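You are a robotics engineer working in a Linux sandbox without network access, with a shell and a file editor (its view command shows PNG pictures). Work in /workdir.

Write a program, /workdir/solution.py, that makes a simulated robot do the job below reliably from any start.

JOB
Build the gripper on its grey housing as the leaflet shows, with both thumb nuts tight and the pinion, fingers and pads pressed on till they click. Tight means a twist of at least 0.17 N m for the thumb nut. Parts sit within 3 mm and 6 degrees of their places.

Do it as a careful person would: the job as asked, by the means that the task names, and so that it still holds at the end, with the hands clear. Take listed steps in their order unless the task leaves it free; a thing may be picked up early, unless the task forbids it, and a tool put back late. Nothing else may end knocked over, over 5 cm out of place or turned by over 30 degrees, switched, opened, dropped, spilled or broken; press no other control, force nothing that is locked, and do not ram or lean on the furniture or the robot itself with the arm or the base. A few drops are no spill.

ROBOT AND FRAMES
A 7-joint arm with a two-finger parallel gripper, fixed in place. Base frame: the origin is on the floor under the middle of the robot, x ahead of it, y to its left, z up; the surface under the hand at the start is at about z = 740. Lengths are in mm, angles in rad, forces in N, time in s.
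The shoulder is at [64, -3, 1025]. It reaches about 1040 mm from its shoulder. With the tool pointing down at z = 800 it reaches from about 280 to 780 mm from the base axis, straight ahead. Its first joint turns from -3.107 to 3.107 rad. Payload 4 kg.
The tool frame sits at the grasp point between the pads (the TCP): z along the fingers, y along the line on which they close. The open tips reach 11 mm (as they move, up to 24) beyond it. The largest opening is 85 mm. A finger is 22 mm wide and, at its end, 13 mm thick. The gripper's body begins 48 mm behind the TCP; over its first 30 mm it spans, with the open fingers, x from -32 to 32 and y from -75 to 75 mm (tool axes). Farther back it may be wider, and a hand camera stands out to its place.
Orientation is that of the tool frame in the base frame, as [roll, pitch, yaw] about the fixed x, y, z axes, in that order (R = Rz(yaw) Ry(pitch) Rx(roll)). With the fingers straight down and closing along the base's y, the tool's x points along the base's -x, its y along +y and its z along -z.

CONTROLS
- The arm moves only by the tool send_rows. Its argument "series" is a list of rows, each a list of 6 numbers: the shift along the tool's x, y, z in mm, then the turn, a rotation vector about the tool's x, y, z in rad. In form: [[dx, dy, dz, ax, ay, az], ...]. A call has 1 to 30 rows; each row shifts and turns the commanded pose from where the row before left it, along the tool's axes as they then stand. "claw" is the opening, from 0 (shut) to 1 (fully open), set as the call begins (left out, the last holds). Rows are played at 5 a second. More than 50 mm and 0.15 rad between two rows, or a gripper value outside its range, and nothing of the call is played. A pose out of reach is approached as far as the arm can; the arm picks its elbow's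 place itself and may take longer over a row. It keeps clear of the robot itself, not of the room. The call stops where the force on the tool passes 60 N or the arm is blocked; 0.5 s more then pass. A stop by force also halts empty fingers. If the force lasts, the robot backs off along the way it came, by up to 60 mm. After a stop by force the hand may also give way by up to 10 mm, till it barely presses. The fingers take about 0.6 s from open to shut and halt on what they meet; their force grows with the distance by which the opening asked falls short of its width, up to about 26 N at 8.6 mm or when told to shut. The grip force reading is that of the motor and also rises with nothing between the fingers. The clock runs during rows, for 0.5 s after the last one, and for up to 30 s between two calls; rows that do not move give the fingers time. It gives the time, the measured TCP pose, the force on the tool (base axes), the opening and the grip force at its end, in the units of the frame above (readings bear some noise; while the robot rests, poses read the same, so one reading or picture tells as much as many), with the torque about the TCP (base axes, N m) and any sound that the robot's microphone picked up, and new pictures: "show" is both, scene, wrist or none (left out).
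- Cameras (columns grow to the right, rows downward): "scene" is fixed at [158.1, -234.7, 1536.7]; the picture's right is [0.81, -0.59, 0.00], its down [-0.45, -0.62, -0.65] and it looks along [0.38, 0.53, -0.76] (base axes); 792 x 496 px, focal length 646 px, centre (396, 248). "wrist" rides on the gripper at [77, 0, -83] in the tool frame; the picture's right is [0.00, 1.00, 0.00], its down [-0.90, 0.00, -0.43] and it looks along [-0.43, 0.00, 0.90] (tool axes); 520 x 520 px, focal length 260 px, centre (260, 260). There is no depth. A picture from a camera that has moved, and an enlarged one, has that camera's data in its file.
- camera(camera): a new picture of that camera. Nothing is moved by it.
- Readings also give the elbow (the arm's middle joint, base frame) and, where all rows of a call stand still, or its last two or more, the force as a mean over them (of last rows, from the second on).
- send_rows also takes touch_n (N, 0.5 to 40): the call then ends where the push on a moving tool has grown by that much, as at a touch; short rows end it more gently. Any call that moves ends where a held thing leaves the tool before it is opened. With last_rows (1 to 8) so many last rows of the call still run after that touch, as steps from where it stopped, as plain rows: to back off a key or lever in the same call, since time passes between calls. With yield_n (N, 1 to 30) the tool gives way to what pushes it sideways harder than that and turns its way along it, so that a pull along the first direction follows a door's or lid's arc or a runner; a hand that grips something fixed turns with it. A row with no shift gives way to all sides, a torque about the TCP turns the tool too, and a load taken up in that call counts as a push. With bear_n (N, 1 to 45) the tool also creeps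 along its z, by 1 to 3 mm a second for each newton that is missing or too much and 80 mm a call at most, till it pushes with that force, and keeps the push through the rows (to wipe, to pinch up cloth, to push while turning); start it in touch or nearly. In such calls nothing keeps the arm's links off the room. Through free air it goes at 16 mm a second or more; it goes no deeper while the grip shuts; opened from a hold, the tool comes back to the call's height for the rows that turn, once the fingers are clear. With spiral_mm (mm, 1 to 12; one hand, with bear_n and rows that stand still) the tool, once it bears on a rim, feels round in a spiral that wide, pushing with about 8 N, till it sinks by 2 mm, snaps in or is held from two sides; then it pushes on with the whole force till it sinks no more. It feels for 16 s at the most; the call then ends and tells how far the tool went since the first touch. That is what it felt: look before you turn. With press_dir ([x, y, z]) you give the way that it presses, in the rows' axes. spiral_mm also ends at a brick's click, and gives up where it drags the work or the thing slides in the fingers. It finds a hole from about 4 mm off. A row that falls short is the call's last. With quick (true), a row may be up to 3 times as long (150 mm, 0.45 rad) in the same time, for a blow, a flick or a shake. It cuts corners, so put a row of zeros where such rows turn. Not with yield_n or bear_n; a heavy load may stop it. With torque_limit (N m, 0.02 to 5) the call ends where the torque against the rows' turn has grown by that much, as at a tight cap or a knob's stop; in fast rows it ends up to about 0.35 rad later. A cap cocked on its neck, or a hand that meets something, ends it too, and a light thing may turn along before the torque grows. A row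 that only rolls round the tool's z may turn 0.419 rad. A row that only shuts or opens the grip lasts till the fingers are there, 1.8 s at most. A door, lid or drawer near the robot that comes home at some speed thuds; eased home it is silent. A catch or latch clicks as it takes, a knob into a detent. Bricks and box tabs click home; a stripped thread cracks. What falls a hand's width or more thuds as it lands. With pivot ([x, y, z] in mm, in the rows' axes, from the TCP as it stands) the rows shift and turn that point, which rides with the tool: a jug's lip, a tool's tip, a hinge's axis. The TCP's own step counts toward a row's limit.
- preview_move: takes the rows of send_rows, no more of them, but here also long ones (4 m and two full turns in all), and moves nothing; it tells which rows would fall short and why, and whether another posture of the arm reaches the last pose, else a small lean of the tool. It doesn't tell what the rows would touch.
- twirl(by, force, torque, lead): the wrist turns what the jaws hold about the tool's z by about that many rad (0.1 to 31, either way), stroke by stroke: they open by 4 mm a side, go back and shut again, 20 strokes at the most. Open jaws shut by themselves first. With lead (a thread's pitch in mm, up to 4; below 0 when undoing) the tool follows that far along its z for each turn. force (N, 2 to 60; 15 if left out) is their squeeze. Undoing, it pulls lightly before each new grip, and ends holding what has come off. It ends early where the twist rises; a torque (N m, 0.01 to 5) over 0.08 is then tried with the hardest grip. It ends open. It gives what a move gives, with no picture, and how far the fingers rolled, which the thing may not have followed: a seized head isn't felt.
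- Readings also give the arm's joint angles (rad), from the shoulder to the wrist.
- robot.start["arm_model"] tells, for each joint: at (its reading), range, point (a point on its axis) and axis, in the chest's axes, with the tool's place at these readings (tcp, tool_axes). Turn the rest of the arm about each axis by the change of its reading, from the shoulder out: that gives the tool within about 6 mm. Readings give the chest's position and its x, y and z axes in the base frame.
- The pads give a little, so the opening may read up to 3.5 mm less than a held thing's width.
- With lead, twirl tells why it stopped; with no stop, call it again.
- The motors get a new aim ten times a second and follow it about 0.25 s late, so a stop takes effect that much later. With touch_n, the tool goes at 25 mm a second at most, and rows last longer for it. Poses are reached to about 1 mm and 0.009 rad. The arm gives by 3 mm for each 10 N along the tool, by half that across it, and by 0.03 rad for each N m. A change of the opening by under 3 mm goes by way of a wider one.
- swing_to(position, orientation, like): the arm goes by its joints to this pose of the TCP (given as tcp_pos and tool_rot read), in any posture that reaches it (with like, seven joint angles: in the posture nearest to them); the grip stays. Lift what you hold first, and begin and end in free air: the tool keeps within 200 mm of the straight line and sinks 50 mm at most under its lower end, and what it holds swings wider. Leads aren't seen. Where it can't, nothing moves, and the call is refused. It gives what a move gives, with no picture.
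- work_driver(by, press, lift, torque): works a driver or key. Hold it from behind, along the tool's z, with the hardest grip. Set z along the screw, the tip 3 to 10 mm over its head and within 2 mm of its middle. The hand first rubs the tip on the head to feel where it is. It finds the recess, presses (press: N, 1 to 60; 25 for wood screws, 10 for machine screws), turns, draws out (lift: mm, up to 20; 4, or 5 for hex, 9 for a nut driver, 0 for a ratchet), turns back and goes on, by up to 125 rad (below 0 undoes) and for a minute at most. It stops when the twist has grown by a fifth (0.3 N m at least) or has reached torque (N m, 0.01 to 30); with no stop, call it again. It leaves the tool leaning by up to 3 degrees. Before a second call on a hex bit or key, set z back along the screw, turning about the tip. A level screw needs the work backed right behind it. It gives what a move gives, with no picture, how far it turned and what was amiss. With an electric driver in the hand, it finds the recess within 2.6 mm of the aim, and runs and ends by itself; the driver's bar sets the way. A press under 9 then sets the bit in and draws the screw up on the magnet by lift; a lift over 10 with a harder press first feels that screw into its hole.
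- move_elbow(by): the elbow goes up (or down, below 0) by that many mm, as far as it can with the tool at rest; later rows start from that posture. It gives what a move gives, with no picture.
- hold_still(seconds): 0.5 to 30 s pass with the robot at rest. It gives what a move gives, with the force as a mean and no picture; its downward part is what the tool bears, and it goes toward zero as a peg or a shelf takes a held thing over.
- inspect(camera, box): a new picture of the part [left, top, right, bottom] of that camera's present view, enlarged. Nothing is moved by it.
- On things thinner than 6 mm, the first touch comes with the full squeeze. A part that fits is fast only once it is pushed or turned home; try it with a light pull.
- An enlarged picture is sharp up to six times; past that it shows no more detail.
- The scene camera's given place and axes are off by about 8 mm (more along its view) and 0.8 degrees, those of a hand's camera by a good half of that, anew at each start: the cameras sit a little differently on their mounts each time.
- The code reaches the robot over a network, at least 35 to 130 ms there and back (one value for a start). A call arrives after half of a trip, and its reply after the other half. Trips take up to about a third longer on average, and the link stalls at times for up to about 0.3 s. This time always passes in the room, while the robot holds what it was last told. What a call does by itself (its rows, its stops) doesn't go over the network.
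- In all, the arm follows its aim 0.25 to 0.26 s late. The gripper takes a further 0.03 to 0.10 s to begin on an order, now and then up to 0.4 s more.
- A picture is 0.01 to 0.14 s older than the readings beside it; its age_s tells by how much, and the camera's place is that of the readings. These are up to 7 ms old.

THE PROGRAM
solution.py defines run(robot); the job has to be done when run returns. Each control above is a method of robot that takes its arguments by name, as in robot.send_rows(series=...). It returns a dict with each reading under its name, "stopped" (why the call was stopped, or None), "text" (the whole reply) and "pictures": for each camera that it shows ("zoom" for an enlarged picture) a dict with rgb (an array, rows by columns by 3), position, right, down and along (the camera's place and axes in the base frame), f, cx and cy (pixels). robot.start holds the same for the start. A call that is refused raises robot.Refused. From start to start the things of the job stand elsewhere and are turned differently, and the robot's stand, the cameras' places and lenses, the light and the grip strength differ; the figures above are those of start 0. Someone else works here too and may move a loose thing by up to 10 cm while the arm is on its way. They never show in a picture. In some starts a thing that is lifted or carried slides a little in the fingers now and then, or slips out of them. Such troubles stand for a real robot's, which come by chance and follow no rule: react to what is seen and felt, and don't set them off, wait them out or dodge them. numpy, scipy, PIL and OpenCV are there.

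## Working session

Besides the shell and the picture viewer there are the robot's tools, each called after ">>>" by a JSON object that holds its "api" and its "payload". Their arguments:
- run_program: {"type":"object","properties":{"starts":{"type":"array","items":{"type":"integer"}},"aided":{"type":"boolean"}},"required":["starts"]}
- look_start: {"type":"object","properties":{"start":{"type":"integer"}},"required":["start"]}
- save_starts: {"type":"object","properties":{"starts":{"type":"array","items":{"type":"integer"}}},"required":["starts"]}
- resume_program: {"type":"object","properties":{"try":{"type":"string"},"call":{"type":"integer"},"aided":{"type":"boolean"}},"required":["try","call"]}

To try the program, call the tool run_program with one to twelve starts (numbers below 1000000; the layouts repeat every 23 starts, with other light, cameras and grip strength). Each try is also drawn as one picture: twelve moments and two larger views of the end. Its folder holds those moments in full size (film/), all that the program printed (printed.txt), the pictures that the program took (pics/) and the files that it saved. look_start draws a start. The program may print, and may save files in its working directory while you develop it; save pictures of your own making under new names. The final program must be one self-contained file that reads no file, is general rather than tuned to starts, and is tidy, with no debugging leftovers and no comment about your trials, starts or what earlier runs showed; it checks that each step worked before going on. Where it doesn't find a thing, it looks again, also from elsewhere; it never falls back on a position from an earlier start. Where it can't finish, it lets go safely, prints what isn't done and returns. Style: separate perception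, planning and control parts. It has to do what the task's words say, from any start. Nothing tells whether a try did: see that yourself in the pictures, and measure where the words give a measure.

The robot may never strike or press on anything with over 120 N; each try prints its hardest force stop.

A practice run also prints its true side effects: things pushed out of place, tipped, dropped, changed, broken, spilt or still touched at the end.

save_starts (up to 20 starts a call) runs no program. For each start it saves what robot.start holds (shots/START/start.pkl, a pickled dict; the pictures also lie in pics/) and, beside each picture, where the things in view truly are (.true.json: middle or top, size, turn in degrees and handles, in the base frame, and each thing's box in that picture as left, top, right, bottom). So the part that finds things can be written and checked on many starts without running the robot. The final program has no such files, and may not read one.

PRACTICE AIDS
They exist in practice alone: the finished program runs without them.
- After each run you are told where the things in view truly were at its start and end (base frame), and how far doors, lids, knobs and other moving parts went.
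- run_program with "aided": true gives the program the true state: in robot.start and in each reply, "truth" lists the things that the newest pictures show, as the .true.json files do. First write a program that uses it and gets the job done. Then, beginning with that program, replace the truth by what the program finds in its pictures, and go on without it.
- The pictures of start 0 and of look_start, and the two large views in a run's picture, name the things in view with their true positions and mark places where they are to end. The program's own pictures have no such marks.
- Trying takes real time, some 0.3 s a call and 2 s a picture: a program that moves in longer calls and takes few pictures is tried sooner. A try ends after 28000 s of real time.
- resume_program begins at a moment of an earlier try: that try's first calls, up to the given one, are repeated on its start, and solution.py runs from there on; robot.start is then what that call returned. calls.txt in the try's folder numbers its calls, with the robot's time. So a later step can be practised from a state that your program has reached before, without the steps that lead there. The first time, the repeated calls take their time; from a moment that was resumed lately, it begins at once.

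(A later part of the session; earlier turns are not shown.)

```bash
cd /workdir; cat src/35_scene.py src/40_arm.py
```

```text
# ----------------------------------------------------------------------------
# Perception: what is where
# ----------------------------------------------------------------------------

FIXED = 1e-4
ON_BENCH = (5, 5, FIXED, FIXED, FIXED, 0.2)


def spot_housing(view):
    """The likeliest pose of the housing in a wide view, or None."""
    found = ColourMaps(view).spot(HOUSING, "grey", np.eye(4), np.arange(0, np.pi, 0.105),
                                  lambda p: 250 < np.hypot(*p[:2]) < 950, 6)
    for score, T in found[:3]:
        fit = fit_pose([view], HOUSING, T, (6, 6, 0, 0, 0, 0.08), ON_BENCH)
        if fit and score > 0.45 and score + fit.share > 0.9:
            return fit.T
    return None


def turned_round(shape, T):
    return turned(T, Z * np.pi, apply(T, shape.middle))


def ranked(tries):
    """The poses of (score, pose) pairs, the best first."""
    return [T for _, T in sorted(tries, key=lambda t: -t[0])]


def best_fit(fits):
    return max(filter(None, fits), key=lambda fit: fit.merit, default=None)


def is_good(fit):
    """Whether a fit proves a pose: the less there was to see, the better it has to be."""
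    return fit is not None and fit.quality > 0.58 + 0.75 * max(0.0, 0.65 - fit.shown)


class Scene:
    """The housing, the parts and the ground. `camera(points)` gives the hand camera's view."""

    def __init__(self, camera):
        self.camera, self.parts = camera, kit()
        self.H = self.terrain = None

    @property
    def bench(self):
        return self.H[2, 3]

    def look_for_housing(self):
        view = self.camera()
        self.H = spot_housing(view)
        if self.H is not None:
            self.terrain = Terrain(self.H)
            self.terrain.add(ColourMaps(view))
        return self.H is not None

    def settle_housing(self, shots, mount):
        """Measure the housing from (view, tool pose) pairs; gives the camera's mount, or None."""
        mount, fit, shares = calibrate(shots, mount, HOUSING, self.H)
        if len(shares) < 4 or np.median(shares) < 0.45:
            return None
        views = [view for view, _ in shots]
        fits = [Fit(T, [EdgeScan(view, HOUSING, T, 1) for view in views])
                for T in (fit.T, turned_round(HOUSING, fit.T))]
        self.H = best_fit(fits).T
        return mount

    def known(self, *but):
        return [part for part in self.parts if part.T is not None and part not in but]

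    @contextlib.contextmanager
    def supposing(self, fitted=(), absent=()):
        """The scene as it would be with some parts on their seats and some taken away."""
        kept = [(part.T, part.placed) for part in self.parts]
        for part in fitted:
            part.T, part.placed = self.H @ part.seat, True
        for part in absent:
            part.T = None
        try:
            yield
        finally:
            for part, state in zip(self.parts, kept):
                part.T, part.placed = state

    def on_bench(self, part):
        return apply(part.T, part.shape.corners)[:, 2].min() < self.bench + 1

    def screens(self, parts):
        return [(HOUSING, self.H)] + [(part.shape, part.T) for part in parts if part.sure]

    def close_view(self, part, T, margin):
        """An enlarged view of the part's place, with the other things marked as screens."""
        spokes = part.shape.corners - part.shape.middle
        view = self.camera(apply(T, part.shape.corners + margin * unit(spokes)))
        view.screens += self.screens(self.known(part))
        return view

    def look_round(self, sought=None):
        """Take a wide view, notice which loose parts have moved, and find the missing ones."""
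        view = self.camera()
        loose = [part for part in self.parts if not part.placed]
        maps = ColourMaps(view, self.screens(self.known(*loose)))
        self.terrain.add(maps)
        for part in loose:
            part.sure = part.sure and not self._has_moved(part, maps)
        for part in sorted(loose, key=lambda part: -part.shape.radius):
            if not part.sure:
                self._seek(part, view, part is sought)

    def _has_moved(self, part, maps):
        points = apply(part.T, part.points)
        shown = maps.shows(points) & in_sight(maps.view.eye, points, self.screens(self.known(part)))
        if shown.mean() < 0.75 or not self.on_bench(part):
            return False
        here, near = (maps.match(part.shape, part.colour, part.T, reach)[0] for reach in (2, 15))
        return here < max(0.3, near - 0.15)

    def _seek(self, part, view, anyhow):
        """Spot a part that stands upright, or that lies anyhow, and confirm it close up."""
        maps = ColourMaps(view, self.screens(self.known(part)))

        def wanted(place):
            near = part.T is None or anyhow or np.hypot(*(place - part.place)[:2]) < 160
            return near and self.terrain.height(place[None])[0] < 60

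        rests = part.rests if anyhow else part.rests[:1]
        found = ranked((score, shifted(T, Z * (self.bench - BENCH_Z))) for rest in rests
                       for score, T in maps.spot(part.shape, part.colour, rest,
                                                 part.headings(rest), wanted, 5) if score > 0.4)
        for _ in range(2):
            if not found:
                return
            places = np.array([apply(T, part.shape.middle) for T in found])
            together = np.linalg.norm(places - places[0], axis=1) < max(20, part.shape.radius / 2)
            fit = self._tell_pose(part, list(itertools.compress(found, together))[:4], rests)
            doubted = fit and fit.quality < 0.78 and any(
                is_near(T, doubt, 8, 0.3) for T in part.alike(fit.T) for doubt in part.doubts)
            if is_good(fit) and not doubted:
                part.T, part.sure = fit.T, True
                return
            found = list(itertools.compress(found, ~together))

    def _tell_pose(self, part, guesses, rests):
        """The best fit among the guesses and their reverses, else among all poses near them."""
        view = self.close_view(part, guesses[0], 22)
        guesses = guesses + [turned_round(part.shape, T) for T in guesses
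                             if part.turns == 1 or tilt_of(T) > 0.1]
        fits = [self._fit_on_bench(part, view, T, 7) for T in guesses]
        fits = [fit for fit in fits if fit and self.is_possible(part, fit.T)]
        if len(rests) > 1 or not any(fit.quality > 0.7 for fit in fits):
            fits.append(self._sweep(part, view, apply(guesses[0], part.shape.middle), rests))
        return best_fit(fits)

    def _sweep(self, part, view, place, rests):
        """The best fit of the part near a place, in any of the resting poses and any heading."""
        edges, fits = EdgeMap(view, place), []
        for rest in rests:
            tries = [edges.match(part.shape, flat_pose(*place[:2], self.bench, yaw) @ rest)
                     for yaw in part.headings(rest)]
            fits += [self._fit_on_bench(part, view, T, 3) for T in ranked(tries)[:2]]
        return best_fit(fit for fit in fits if fit and self.is_possible(part, fit.T))

    def is_possible(self, part, T):
        """Whether the part would have room at that pose."""
        points = apply(T, part.points)
        return all(shape.gap(P, points, 0) > -3 for shape, P in self.screens(self.known(part)))

    def _fit_on_bench(self, part, view, T, reach):
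        spin = min(reach / part.shape.radius, part.period / 2 if tilt_of(T) < 0.1 else np.inf)
        return fit_pose([view], part.shape, T, (reach, reach, 0, 0, 0, spin), ON_BENCH)

    def confirm(self, part):
        """Measure a loose part again from close by; None if too little of it shows to tell."""
        view = self.close_view(part, part.T, 12)
        fit = self._fit_on_bench(part, view, part.T, 4)
        if fit is None or fit.shown < 0.25:
            return None
        other = fit.quality < 0.72 and self._sweep(part, view, part.place, part.rests)
        if other and is_good(other) and other.quality > fit.quality + 0.15:
            fit = other
        part.sure = bool(fit.quality > 0.58)
        if part.sure:
            part.T = fit.T
        else:
            part.doubts.append(part.T)
        return part.sure

    def in_hand(self, part, G, tool):
        """The part's pose in the tool frame, where it may have slid from G; None if not seen."""
        T, axes = tool @ G, tool[:3, :3]
        view = self.close_view(part, T, 12)
        steady = fit_pose([view], part.shape, T, (0, 0, 1.2, 0, 0, 0),
                          (0.3, 0.3, 1, 0.004, 0.004, 0.004), axes)
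        slid = fit_pose([view], part.shape, T, (6, 0, 8, 0, 8 / part.shape.radius, 0),
                        (2, 0.3, 4, 0.004, 0.1, 0.004), axes, pivot=apply(tool, 16 * Z))
        if steady and slid and slid.share > steady.share + 0.12:
            steady = slid
        return inverse(tool) @ steady.T if steady and steady.share > 0.4 else None

    def on_seat(self, part, views):
        """Measure a part on the assembly from several close views."""
        spin = min(part.period / 2, 2 / part.shape.radius) if part.turns < 3 else part.period / 2
        fit = fit_pose(views, part.shape, part.T, (5, 2, 2, 0, 0, spin),
                       (3, 3, 2, 0.006, 0.006, 0.1), self.H[:3, :3])
        part.sure = fit is not None and fit.share > 0.42
        if part.sure:
            part.T = fit.T
        return part.sure

    def error(self, part):
        """The motion, in the housing's frame, that leads from a part's seat to where it is."""
        motions = [inverse(self.H) @ T @ inverse(part.seat) for T in part.alike(part.T)]
        return max(motions, key=np.trace)

    def run_off(self, part):
        """The motion by which the gears have taken a part too far from its place, or None."""
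        error = self.error(part)
        if part.name == "pinion":
            motion, excess = flat_pose(0, 0, 0, yaw_of(error)), abs(yaw_of(error)) / 0.05
        else:
            slide = (apply(error, part.seat[:3, 3]) - part.seat[:3, 3]) * X
            motion, excess = pose(slide), np.linalg.norm(slide) / 1.9
        return self.H @ motion @ inverse(self.H) if part.base and excess > 1 else None

    def is_on_mate(self, part):
        """Whether a part stands over its seat, no higher than where it meets its mate."""
        shift = apply(self.error(part), part.seat[:3, 3]) - part.seat[:3, 3]
        return tilt_of(part.T) < 0.1 and np.hypot(*shift[:2]) < 3 and -3 < shift[2] < part.entry + 1

    def is_seated(self, part):
        error, middle = self.error(part), apply(part.seat, part.shape.middle)
        shift = apply(error, middle) - middle
        angle = tilt_of(error) if part.turns > 2 else np.linalg.norm(turn_vector(error))
        return np.hypot(*shift[:2]) < 2.4 and shift[2] < 2.8 and angle < 0.08


# ----------------------------------------------------------------------------
# Control: the arm
# ----------------------------------------------------------------------------

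STILL = [0.0] * 6
GIVE = np.array([0.15, 0.15, 0.3])


class Dropped(Trouble):
    """The held part has left the fingers."""


class Arm:
    """Moves and readings. `T` is the measured tool pose and `aim` the commanded one."""

    def __init__(self, robot):
        self.robot, self.kinematics = robot, Kinematics(robot.start)
        self.sounds = []
        self._read(robot.start)
        self.aim = self.T
        picture = robot.start["pictures"]["wrist"]
        self.mount = inverse(self.T) @ stated_camera(picture)
        self.lens = View(picture, self.T @ self.mount)

    def _read(self, reply):
        self.T = pose(reply["tcp_pos"], Rotation.from_euler("xyz", reply["tool_rot"]).as_matrix())
        self.opening, self.joints = reply["opening"], np.array(reply["joint angles"])
        self.force = np.array(reply.get("mean force", reply["force"]))
        self.text = reply["text"]
        self.sounds += re.findall(r"\w+", " ".join(re.findall(r"heard: (.*)", self.text)))

    def _call(self, control, end, **arguments):
        """Make a call that leaves the commanded pose at `end` if it is known; why it stopped."""
        try:
            reply = getattr(self.robot, control)(**arguments)
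        except self.robot.Refused as refusal:
            raise Trouble(f"{control} was refused: {refusal}") from None
        self._read(reply)
        stopped = reply["stopped"]
        if end is None or stopped:
            end = self.T @ pose(-GIVE * (self.T[:3, :3].T @ self.force))
        self.aim = end
        if stopped and "left the tool" in stopped:
            raise Dropped("the part slipped out of the fingers")
        return stopped

    def send(self, rows, end=None, **options):
        return self._call("send_rows", end, series=np.round(rows, 5).tolist(), **options)

    def follow(self, poses, speed=200.0, rate=0.7, rest=0, **options):
        """Go straight through the poses, in mm/s and rad/s at most, then rest some rows."""
        way = [self.aim]
        for goal in poses:
            start = way[-1]
            shift, spin = (goal - start)[:3, 3], turn_vector(inverse(start) @ goal)
            count = int(5 * max(np.linalg.norm(shift) / speed, np.linalg.norm(spin) / rate)) + 1
            way += [shifted(start, shift * share) @ pose(R=turn(spin * share))
                    for share in np.arange(1, count + 1) / count]
        way += [way[-1]] * rest
        for first in range(0, len(way) - 1, 30):
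            leg = way[first:first + 31]
            steps = [inverse(a) @ b for a, b in zip(leg, leg[1:])]
            stopped = self.send([np.r_[T[:3, 3], turn_vector(T)] for T in steps],
                                None if "bear_n" in options else leg[-1], **options)
            if stopped:
                return stopped
        return None

    def glide(self, poses, speed=200.0, **options):
        """Follow poses through what should be free air."""
        stopped = self.follow(poses, speed, **options)
        if stopped or np.linalg.norm((self.T - self.aim)[:3, 3]) > 10:
            self.aim = self.T
            raise Trouble(f"a move did not get through ({stopped or 'it fell short'})")

    def swing(self, T):
        """Go to a pose by the joints, which lands more exactly than rows do."""
        like = self.kinematics.posture(T)
        angles = Rotation.from_matrix(T[:3, :3]).as_euler("xyz")
        stopped = self._call("swing_to", T, position=T[:3, 3].tolist(),
                             orientation=angles.tolist(), like=like.tolist())
        if stopped:
            raise Trouble(f"a move did not get through ({stopped})")

    def grip(self, opening):
        self.send([STILL], self.aim, claw=float(np.clip(opening / FULL_OPENING, 0, 1)))

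    def twirl(self, by, torque):
        """Screw down what is between the fingers; how far they rolled, and why they stopped."""
        stopped = self._call("twirl", None, by=float(by), torque=torque, lead=THREAD_PITCH)
        rolled = re.search(r"fingers rolled: (\S+)", self.text)
        return abs(float(rolled[1])) if rolled else by, stopped

    def picture(self, points=None):
        """A picture of the hand camera: all of its view, or enlarged round the points."""
        camera = self.T @ self.mount
        if points is None:
            picture = self.robot.camera(camera="wrist")["pictures"]["wrist"]
        else:
            pixels = self.lens.project(points, camera)
            low, high, size = pixels.min(0), pixels.max(0), self.lens.size.min()
            side = int(np.clip((high - low).max(), size / 6, size))
            corner = np.clip(np.rint((low + high - side) / 2), 0, self.lens.size - side)
            window = [int(v) for v in (*corner, *(corner + side))]
            picture = self.robot.inspect(camera="wrist", box=window)["pictures"]["zoom"]
        return View(picture, camera, [(hand_model(round(self.opening))[0], self.T)])
```

```bash
cd /workdir; cat src/38_plan.py
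```

```text
# ----------------------------------------------------------------------------
# Planning
# ----------------------------------------------------------------------------

class Trouble(Exception):
    """A step went wrong in a way that a fresh look and another try may mend."""


# A part and its pose in the tool frame.
Load = namedtuple("Load", "part G")
# A way to hold a part: the tool's pose, and the part's once the fingers have closed on it.
Hold = namedtuple("Hold", "cost tool width closed")
# How to take a part: its pose in the tool frame before and after the fingers close, its width
# there, the opening to come with, how far the hand starts back from it, and the level shift that
# frees the part before it is lifted.
Grasp = namedtuple("Grasp", "before G width opening approach escape cost")
# A grasp, and the pose to which it brings the part.
Move = namedtuple("Move", "grasp end")
# A view to wish for: the hand's yaw and its lean (about the outward and the sideways axis), both
# as seen from the base, and the distance and direction (tool axes) from the camera to the thing.
Outlook = namedtuple("Outlook", "yaw distance ray lean", defaults=[(-0.2, 0, 1), (0, 0)])

RELEASE_SLACK = 8.0
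TWIRL_START = 1.3
LOOSE_BERTH = 3.0
AWKWARD = 6.5
TILTS = np.radians([0, 7, -7, 14, -14, 24, -24, 34, -34, 45, -45, 56, -56])
# How the closing fingers may slide (mm) or turn (rad) a part that can't be held where it lies.
NUDGES = [(k * slide, k * skew) for slide, skew in ((6, 0), (12, 0), (0, 0.25), (0, 0.5))
          for k in (1, -1)]


class Kinematics:
    """The arm's posture with the elbow straight up, from the link lengths of its model."""

    def __init__(self, start):
        model = start["arm_model"]
        points = np.array(model["point"]) + start["chest position"]
        tcp = np.array(model["tcp"]) + start["chest position"]
        self.shoulder = np.r_[points[0, :2], points[1, 2]]
        self.upper, self.fore, self.hand = (np.linalg.norm(a - b) for a, b in (
            (points[3], points[1]), (points[5], points[3]), (tcp, points[5])))
        self.limits = np.array(model["range"])[:, 1]

    def outward(self, point):
        return unit((point - self.shoulder) * LEVEL)

    def wrist(self, T):
        return T[:3, 3] - self.hand * T[:3, 2]

    def posture(self, T):
        w = self.wrist(T) - self.shoulder
        bend = np.clip((w @ w - self.upper ** 2 - self.fore ** 2) / (2 * self.upper * self.fore),
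                       -1, 1)
        q1, q4 = np.arctan2(w[1], w[0]), np.arccos(bend)
        q2 = np.arctan2(np.hypot(w[0], w[1]), w[2]) \
            - np.arctan2(self.fore * np.sin(q4), self.upper + self.fore * bend)
        m = (turn(Z * q1) @ turn(Y * (q2 + q4))).T @ T[:3, :3] * (-1, -1, 1)
        return np.array([q1, q2, 0, q4, -np.arctan2(m[1, 2], m[0, 2]),
                         np.arccos(np.clip(m[2, 2], -1, 1)), -np.arctan2(m[2, 1], -m[2, 0])])

    def reaches(self, T):
        """Whether the posture keeps well off the joints' limits and the wrist's singularity."""
        q = self.posture(T)
        return 0.35 < q[3] < self.limits[3] - 0.08 and abs(q[4]) < 1.6 \
            and 0.2 < q[5] < self.limits[5] - 0.08 and abs(q[6]) < self.limits[6] - 0.2

    def elbow(self, q):
        return self.shoulder + self.upper * (turn(Z * q[0]) @ turn(Y * q[1]))[:, 2]

    def tool(self, q):
        fore = turn(Z * q[0]) @ turn(Y * (q[1] + q[3]))
        R = fore @ turn(-Z * q[4]) @ turn(Y * q[5]) @ turn(Z * (np.pi - q[6]))
        return pose(self.elbow(q) + self.fore * fore[:, 2] + self.hand * R[:, 2], R)

    def forearm(self, T):
        """Points round the wrist and the forearm."""
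        axis = np.linspace(self.wrist(T), self.elbow(self.posture(T)), 5)
        ball = 62 * unit(np.array(list(itertools.product((-1, 0, 1), repeat=3)), float))
        return (axis[:, None] + ball).reshape(-1, 3)

    def drawn_in(self, T):
        """The pose, moved towards or away from the base as far as the arm's length demands."""
        w = self.wrist(T) - self.shoulder
        limits = [self.upper ** 2 + self.fore ** 2 + 2 * self.upper * self.fore * np.cos(q4)
                  - w[2] ** 2 for q4 in (self.limits[3] - 0.07, 0.34)]
        radius = np.hypot(w[0], w[1])
        change = np.clip(radius, *np.sqrt(np.maximum(limits, 0))) - radius
        return shifted(T, change * unit(w * LEVEL))

    def between(self, a, b):
        """Tool poses on the way of the joints from pose a to pose b."""
        qa, qb = self.posture(a), self.posture(b)
        count = int(max(np.linalg.norm((b - a)[:3, 3]) / 20, np.abs(qb - qa).max() / 0.1)) + 2
        return [self.tool(q) for q in np.linspace(qa, qb, count)]


class Planner:
    """Chooses views, grasps, places and routes that keep clear of all that is known."""

    def __init__(self, kinematics, scene):
        self.kinematics, self.scene = kinematics, scene

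    # Clearance

    def lowest(self, tool, opening, load=None):
        """How far the hand, with its load, is above the bench."""
        z = apply(tool, hand_model(round(opening))[0].corners)[:, 2].min()
        if load:
            z = min(z, apply(tool @ load.G, load.part.shape.corners)[:, 2].min())
        return z - self.scene.bench

    def gap(self, points, but, limit):
        """The least distance from the points to the ground's hills and the known things."""
        scene = self.scene
        hills = scene.terrain.height(points)
        least = np.min((points[:, 2] - scene.bench - hills)[hills > 0] / 2, initial=limit)
        least = HOUSING.gap(scene.H, points, least)
        for part in scene.known(but):
            berth = 0 if part.placed else LOOSE_BERTH
            least = part.shape.gap(part.T, points, least + berth) - berth
        return least

    def room(self, tool, opening, load=None, but=None, limit=25.0):
        """The least gap between the arm's end, with its load, and everything but the bench."""
        hand, points = hand_model(round(opening))
        points = [apply(tool, points), self.kinematics.forearm(tool)]
        if load:
            points.append(apply(tool @ load.G, load.part.points))
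            but = load.part
        least = self.gap(np.vstack(points), but, limit)
        others = [apply(part.T, part.points) for part in self.scene.known(but)]
        return hand.gap(tool, np.vstack(others), least) if others else least

    def sight(self, part, T, eye):
        """The share of a part at T that no other thing hides from an eye."""
        screens = self.scene.screens(self.scene.known(part))
        return in_sight(eye, apply(T, part.points[::len(part.points) // 40 + 1]), screens).mean()

    def is_clear(self, tool, opening, load=None):
        """Whether a pose is one to travel through: high enough for things that were moved."""
        return self.lowest(tool, opening, load) > (55 if load else 105) \
            and self.room(tool, opening, load) > 18

    # Routes and views

    def above(self, T, opening, load=None, least=0.0):
        """The poses that climb from T to a clear one, no lower than `least`."""
        climb = [T]
        while climb[-1][2, 3] < least or not self.is_clear(climb[-1], opening, load):
            if len(climb) > 40:
                raise Trouble("there is no clear way")
            climb.append(self.kinematics.drawn_in(shifted(climb[-1], 12 * Z)))
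        return climb

    def crossing(self, a, b, opening, load):
        """Poses from one clear pose to another, which rise over whatever lies between."""
        way = self.kinematics.between(a, b)
        places = np.linspace(a[:3, 3], b[:3, 3], len(way))
        way = [self.kinematics.drawn_in(pose(p, T[:3, :3])) for p, T in zip(places, way)]
        heights = np.array([self.above(T, opening, load)[-1][2, 3] for T in way])
        steps = np.abs(np.subtract.outer(*[np.arange(len(way))] * 2))
        heights = (heights - 20 * np.maximum(steps - 1, 0)).max(1)
        return [self.above(T, opening, load, z - 1)[-1] for T, z in zip(way, heights)] + [b]

    def may_swing(self, a, b, opening):
        return all(self.lowest(T, opening) > 95 and self.room(T, opening) > 15
                   for T in self.kinematics.between(a, b))

    def upright(self, point, yaw):
        """The tool pointing down at a point; at a yaw of pi the camera is on the far side."""
        outward = self.kinematics.outward(point)
        return turn(Z * (np.arctan2(outward[1], outward[0]) + yaw)) @ DOWN

    def overhead(self, point):
        """A pose that looks down on a point from above the reach of anything on the bench."""
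        place = point * LEVEL + Z * (BENCH_Z + 345)
        return self.kinematics.drawn_in(pose(place, self.upright(point, np.pi)))

    def outlook(self, point, wish, mount, opening):
        """A clear tool pose from which the camera sees a point much as wished, or None."""
        outward, heading = self.kinematics.outward(point), self.upright(point, wish.yaw)
        leans, factors = (0, 0.12, -0.12, 0.25, -0.25, 0.4, 0.55, 0.7), (1, 1.15, 1.3, 1.5, 1.8)
        for lean, factor in sorted(itertools.product(leans, factors), key=lambda t: abs(t[0]) + t[1]):
            R = turn(wish.lean[0] * outward + (wish.lean[1] - lean) * np.cross(Z, outward)) @ heading
            sight = factor * wish.distance * unit(np.array(wish.ray, float))
            T = pose(point - R @ (mount[:3, 3] + sight), R)
            if self.kinematics.reaches(T) and self.is_clear(T, opening):
                return T
        return None

    def best_outlook(self, part, mount, opening):
        """The tool pose from which a loose part shows best, or None."""
        wishes = [Outlook(np.pi + yaw, 220 + part.shape.radius, (-0.3, 0, 1))
                  for yaw in (0, 1.1, -1.1, 2.2, -2.2)]
        best = 0.0, None
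        for wish in wishes:
            T = self.outlook(part.place, wish, mount, opening)
            share = 0.0 if T is None else self.sight(part, part.T, apply(T, EYE))
            if share > 0.9:
                return T
            best = max(best, (share, T), key=lambda t: t[0])
        return best[1]

    # Grasps

    def seat(self, part):
        """Where the part has to go, given where the part under it really is."""
        shift = np.zeros(3)
        if part.base and part.base.placed:
            shift = (apply(self.scene.error(part.base), part.mate) - part.mate) * part.follows
        return self.scene.H @ shifted(part.seat, shift)

    def holds(self, part, T, tilts, nudges=((0, 0),)):
        """The reachable ways to hold a part that is at T, cheapest first."""
        found = []
        for grip, (slide, skew) in itertools.product(part.grips, nudges):
            centre, axis = apply(T, grip.centre), T[:3, :3] @ grip.axis
            closed = shifted(turned(T, Z * skew, centre), slide * unit(axis * LEVEL))
            if abs(axis[2]) > 0.3 or not self.may_nudge(part, T, closed, grip.width, slide, skew):
                continue
            for sign, tilt in itertools.product((1, -1), tilts):
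                y = sign * closed[:3, :3] @ grip.axis
                z = turn(y * tilt) @ (-closed[:3, 2] if tilt_of(T) < 0.3 else unit(y * y[2] - Z))
                tool = pose(apply(closed, grip.centre) - z * (tip_reach(grip.width) - grip.depth),
                            np.array([np.cross(y, z), y, z]).T)
                lift = max(0.0, 1.6 - self.lowest(tool, grip.width))
                tool = shifted(tool, Z * lift)
                if lift < 9 and self.kinematics.reaches(tool):
                    cost = grip.cost + 2 * abs(tilt) + 5 * abs(y[2]) + 0.2 * lift \
                        + 0.1 * abs(slide) + 3 * abs(skew) + self.strain(tool)
                    found.append(Hold(cost, tool, grip.width, closed))
        return sorted(found, key=lambda hold: hold.cost)

    def may_nudge(self, part, T, closed, width, slide, skew):
        """Whether the closing fingers catch the part low enough, and move it only into the free."""
        if not (slide or skew):
            return True
        before, after = apply(T, part.points), apply(closed, part.points)
        return not (skew and part.turns > 2 and tilt_of(T) < 0.3) and width + 2 * abs(slide) < 70 \
            and tip_reach(width) - tip_reach(width + 2 * abs(slide)) < 3 \
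            and np.linalg.norm(after - before, axis=1).max() < 13 \
            and self.gap(after, part, 1) >= self.gap(before, part, 1) - 0.5

    def strain(self, tool, best=0.0):
        """A cost for a wrist that is rolled far from the best angle."""
        roll = abs(self.kinematics.posture(tool)[6] - best)
        return 0.06 * roll ** 2 + 2 * max(0.0, roll - 2.4)

    def grasp(self, part, T, hold):
        """The Grasp for a hold, if the hand can come to it and lift the part; else None."""
        cost, tool, width, closed = hold
        before, G = inverse(tool) @ T, inverse(tool) @ closed
        if self.room(tool, width + 5, but=part, limit=2) < 2 or self.own_gap(part, G, width) < -1.5:
            return None
        top = apply(T, part.shape.corners)[:, 2].max() - self.scene.bench
        approach = np.clip((top + 8 - self.lowest(tool, width)) / -tool[2, 2], 22, 60)
        way = [tool @ pose(-Z * back) for back in np.linspace(0, approach, 4)]
        if not self.kinematics.reaches(way[-1]):
            return None
        span = width + 2 * abs((before - G)[1, 3]) + 22 * abs(np.sin(yaw_of(closed @ inverse(T))))
        margin, opening = max((self.margin(part, before, way, span + slack), span + slack)
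                              for slack in (14, 9, 6))
        escape = self.escape(part, hold) if margin >= 2 else None
        if escape is None:
            return None
        hidden = self.sight(part, T, apply(way[-1], EYE)) < 0.35
        failures = sum(is_near(before, other, 6, 0.2) for other in part.mishaps)
        return Grasp(before, G, width, opening, approach, escape,
                     cost + (8 - margin) / 2 + 1.5 * hidden + 2.5 * failures)

    def margin(self, part, before, way, opening):
        """By how much, up to 8 mm, the open hand may stray on its way to a part."""
        if opening > FULL_OPENING or self.lowest(way[0], opening) < 0.8:
            return 0.0
        return min(1.5 * self.own_gap(part, before, opening) + 0.5,
                   *(self.room(T, opening, but=part, limit=8) for T in way))

    def escape(self, part, hold):
        """The shortest level shift after which a held part can be lifted freely, or None."""
        if self.scene.is_on_mate(part):
            return np.zeros(3)
        points = apply(hold.closed, part.points)
        least = min(self.gap(points, part, 1), 1) - 0.7
        shifts = [length * turn(Z * angle) @ X for length in (6, 14, 25, 40, 60)
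                  for angle in np.arange(0, 2 * np.pi, np.pi / 6)]
        for shift in [np.zeros(3)] + shifts:
            slide = [shift * share + 2 * Z for share in (0.15, 0.5, 1)]
            rise = [shift + height * Z for height in (14, 25, 50)]
            if all(self.gap(points + d, part, 3) >= 3 for d in rise) \
                    and all(self.gap(points + d, part, 1) >= least for d in slide) \
                    and self.kinematics.reaches(shifted(hold.tool, rise[1])) \
                    and all(self.room(shifted(hold.tool, d), hold.width, but=part, limit=2) >= 2
                            for d in slide[1:] + rise):
                return shift
        return None

    @staticmethod
    def own_gap(part, G, opening):
        hand, points = hand_model(round(opening))
        return min(part.shape.gap(G, points, 5), hand.gap(inverse(G), part.points, 5))

    def can_leave(self, part, tool, width, margin):
        """Whether the hand can come down to a pose, open there and draw back."""
        poses = [tool, tool @ pose(-25 * Z), shifted(tool, 35 * Z)]
        opening = width + RELEASE_SLACK
        return all(map(self.kinematics.reaches, poses)) and self.lowest(tool, opening) > 1.0 \
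            and all(self.room(T, opening, but=part, limit=margin) >= margin for T in poses)

    def fitting(self, part, T):
        """The best Move by which an upright part goes straight to its seat, or None."""
        if tilt_of(T) > 0.3:
            return None
        least, best, seats = AWKWARD, None, part.alike(self.seat(part))
        if T is part.T and self.scene.is_on_mate(part):
            least, seats = np.inf, [max(seats, key=lambda seat: np.trace(inverse(seat) @ T))]
        roll, weight = (TWIRL_START, 10) if part.fastening == "screw" else (0.0, 1)
        for hold in self.holds(part, T, [0.0]):
            grasp = hold.cost < least and self.grasp(part, T, hold)
            if not grasp:
                continue
            ends = [(weight * self.strain(seat @ inverse(grasp.G), roll), seat) for seat in seats]
            for strain, seat in sorted(ends, key=lambda t: t[0])[:4]:
                if grasp.cost + strain < least \
                        and self.can_leave(part, seat @ inverse(grasp.G), hold.width, 1.5):
                    least, best = grasp.cost + strain, Move(grasp, seat)
        return best

    def twirling(self, nut):
        """The tool pose round a nut that is started on its stud."""
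        stud, grip = self.seat(nut)[:3, 3], nut.grips[0]
        height = nut.T[2, 3] + grip.centre[2] - grip.depth + tip_reach(grip.width)
        return pose(stud * LEVEL + height * Z, self.upright(stud, np.pi + TWIRL_START))

    # Moving a part to where, and turning it to how, it can be taken

    def free_spots(self, part, avoid=()):
        """A few roomy places on the bench, in easy reach and well away from the parts `avoid`."""
        scene, shoulder = self.scene, self.kinematics.shoulder * LEVEL + Z * self.scene.bench
        ahead = self.kinematics.outward(scene.H[:3, 3])
        patch = ring(0, 0, 0, 30, 10)[:, :3]
        spots = []
        for radius, angle in itertools.product(range(340, 660, 25), np.arange(-0.9, 0.91, 0.05)):
            spot = shoulder + radius * turn(Z * angle) @ ahead
            if scene.terrain.is_bare(spot + patch).mean() > 0.85 \
                    and not scene.terrain.height(spot + 3 * patch).any() \
                    and all(np.linalg.norm(spot - other.place) > 190 for other in avoid):
                room = self.gap(spot + 10 * Z[None], part, 70 + part.shape.radius)
                away = np.linalg.norm(spot - part.place)
                spots.append((room - 0.12 * away - 0.15 * abs(radius - 490), spot))
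        chosen = []
        for _, spot in sorted(spots, key=lambda t: -t[0]):
            if len(chosen) < 5 and all(np.linalg.norm(spot - other) > 70 for other in chosen):
                chosen.append(spot)
        return chosen

    def stands_free(self, part, T):
        points = apply(T, part.points)
        return self.gap(points, part, 15) >= 15 and self.scene.terrain.is_bare(points).mean() > 0.8

    def shifts(self, part, T, holds, spots, lookahead):
        """Moves over the bench that bring a part nearer to being fitted, the most useful first.

        A part that lies wrong is turned a quarter towards upright. With lookahead, it may also
        go to any place from which the next move can be made.
        """
        def turns_left(P):
            return round(tilt_of(P) / (np.pi / 2))

        def helps(end):
            if not turns_left(end):
                return self.fitting(part, end)
            return any(self.shifts(part, end, self.holds(part, end, TILTS), spots[:2], False))

        grasps = functools.cache(lambda i: self.grasp(part, T, holds[i]))
        for rest in sorted(part.rests, key=turns_left):
            gain = turns_left(T) - turns_left(rest)
            if gain < 0 or not (gain or lookahead):
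                continue
            ends = [flat_pose(*spot, yaw) @ rest
                    for spot in spots for yaw in np.arange(0, 2 * np.pi, np.pi / 8)]
            is_free = functools.cache(lambda k: self.stands_free(part, ends[k]))
            is_useful = functools.cache(lambda k: bool(gain or helps(ends[k])))
            for i, (_, tool, width, closed) in enumerate(holds if ends else []):
                grip = inverse(closed) @ tool
                if (rest @ grip)[2, 2] > -0.5 or self.lowest(ends[0] @ grip, width) < 1.0 \
                        or not grasps(i):
                    continue
                for k in sorted(range(len(ends)), key=lambda k: k // 16 + self.strain(ends[k] @ grip)):
                    if self.kinematics.reaches(ends[k] @ grip) and is_free(k) \
                            and self.can_leave(part, ends[k] @ grip, width, 8) and is_useful(k):
                        yield gain, Move(grasps(i), ends[k])
                        break

    def shifting(self, part, avoid=()):
        """The best Move over the bench for a part, nudging it if need be; or None."""
        spots, options = self.free_spots(part, avoid), []
        for nudges in ([(0, 0)], NUDGES):
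            holds = self.holds(part, part.T, TILTS, nudges)
            options += itertools.islice(self.shifts(part, part.T, holds, spots, True), 8)
            if any(move.grasp.cost < AWKWARD - 2 for _, move in options):
                break
        return min(options, key=lambda t: t[1].grasp.cost - 4 * t[0], default=(0, None))[1]

    def blocker(self, part, move, waiting):
        """The loose neighbour to take away first, if that makes the part much easier to take."""
        near = [other for other in self.scene.known(part, *waiting)
                if not other.placed and np.linalg.norm(other.place - part.place) < 260]
        if not near or move and move.grasp.cost < AWKWARD:
            return None
        with self.scene.supposing(absent=near):
            better = self.fitting(part, part.T) or self.shifting(part)
        if not better or move and better.grasp.cost > move.grasp.cost - 1.5:
            return None
        tool = part.T @ inverse(better.grasp.before)
        hand, _ = hand_model(round(better.grasp.opening))
        return min(near, key=lambda other: hand.gap(tool, apply(other.T, other.points), 300))

    def hemmed_in(self):
        """The parts so near the housing that they couldn't be fitted from there in their turn."""
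        scene, found = self.scene, []
        for i, part in enumerate(scene.parts):
            if part.sure and HOUSING.gap(scene.H, apply(part.T, part.points), 40) < 40:
                with scene.supposing(fitted=scene.parts[:i]):
                    found += [] if self.fitting(part, part.T) else [part]
        return found

    def resting_place(self, load, width):
        """Somewhere to put down a part as it is held, or None."""
        part = load.part
        for spot, rest, yaw in itertools.product(self.free_spots(part), part.rests,
                                                 np.arange(0, 2 * np.pi, np.pi / 6)):
            T = flat_pose(*spot, yaw) @ rest
            if self.can_leave(part, T @ inverse(load.G), width, 8) and self.stands_free(part, T):
                return T
        return None
```

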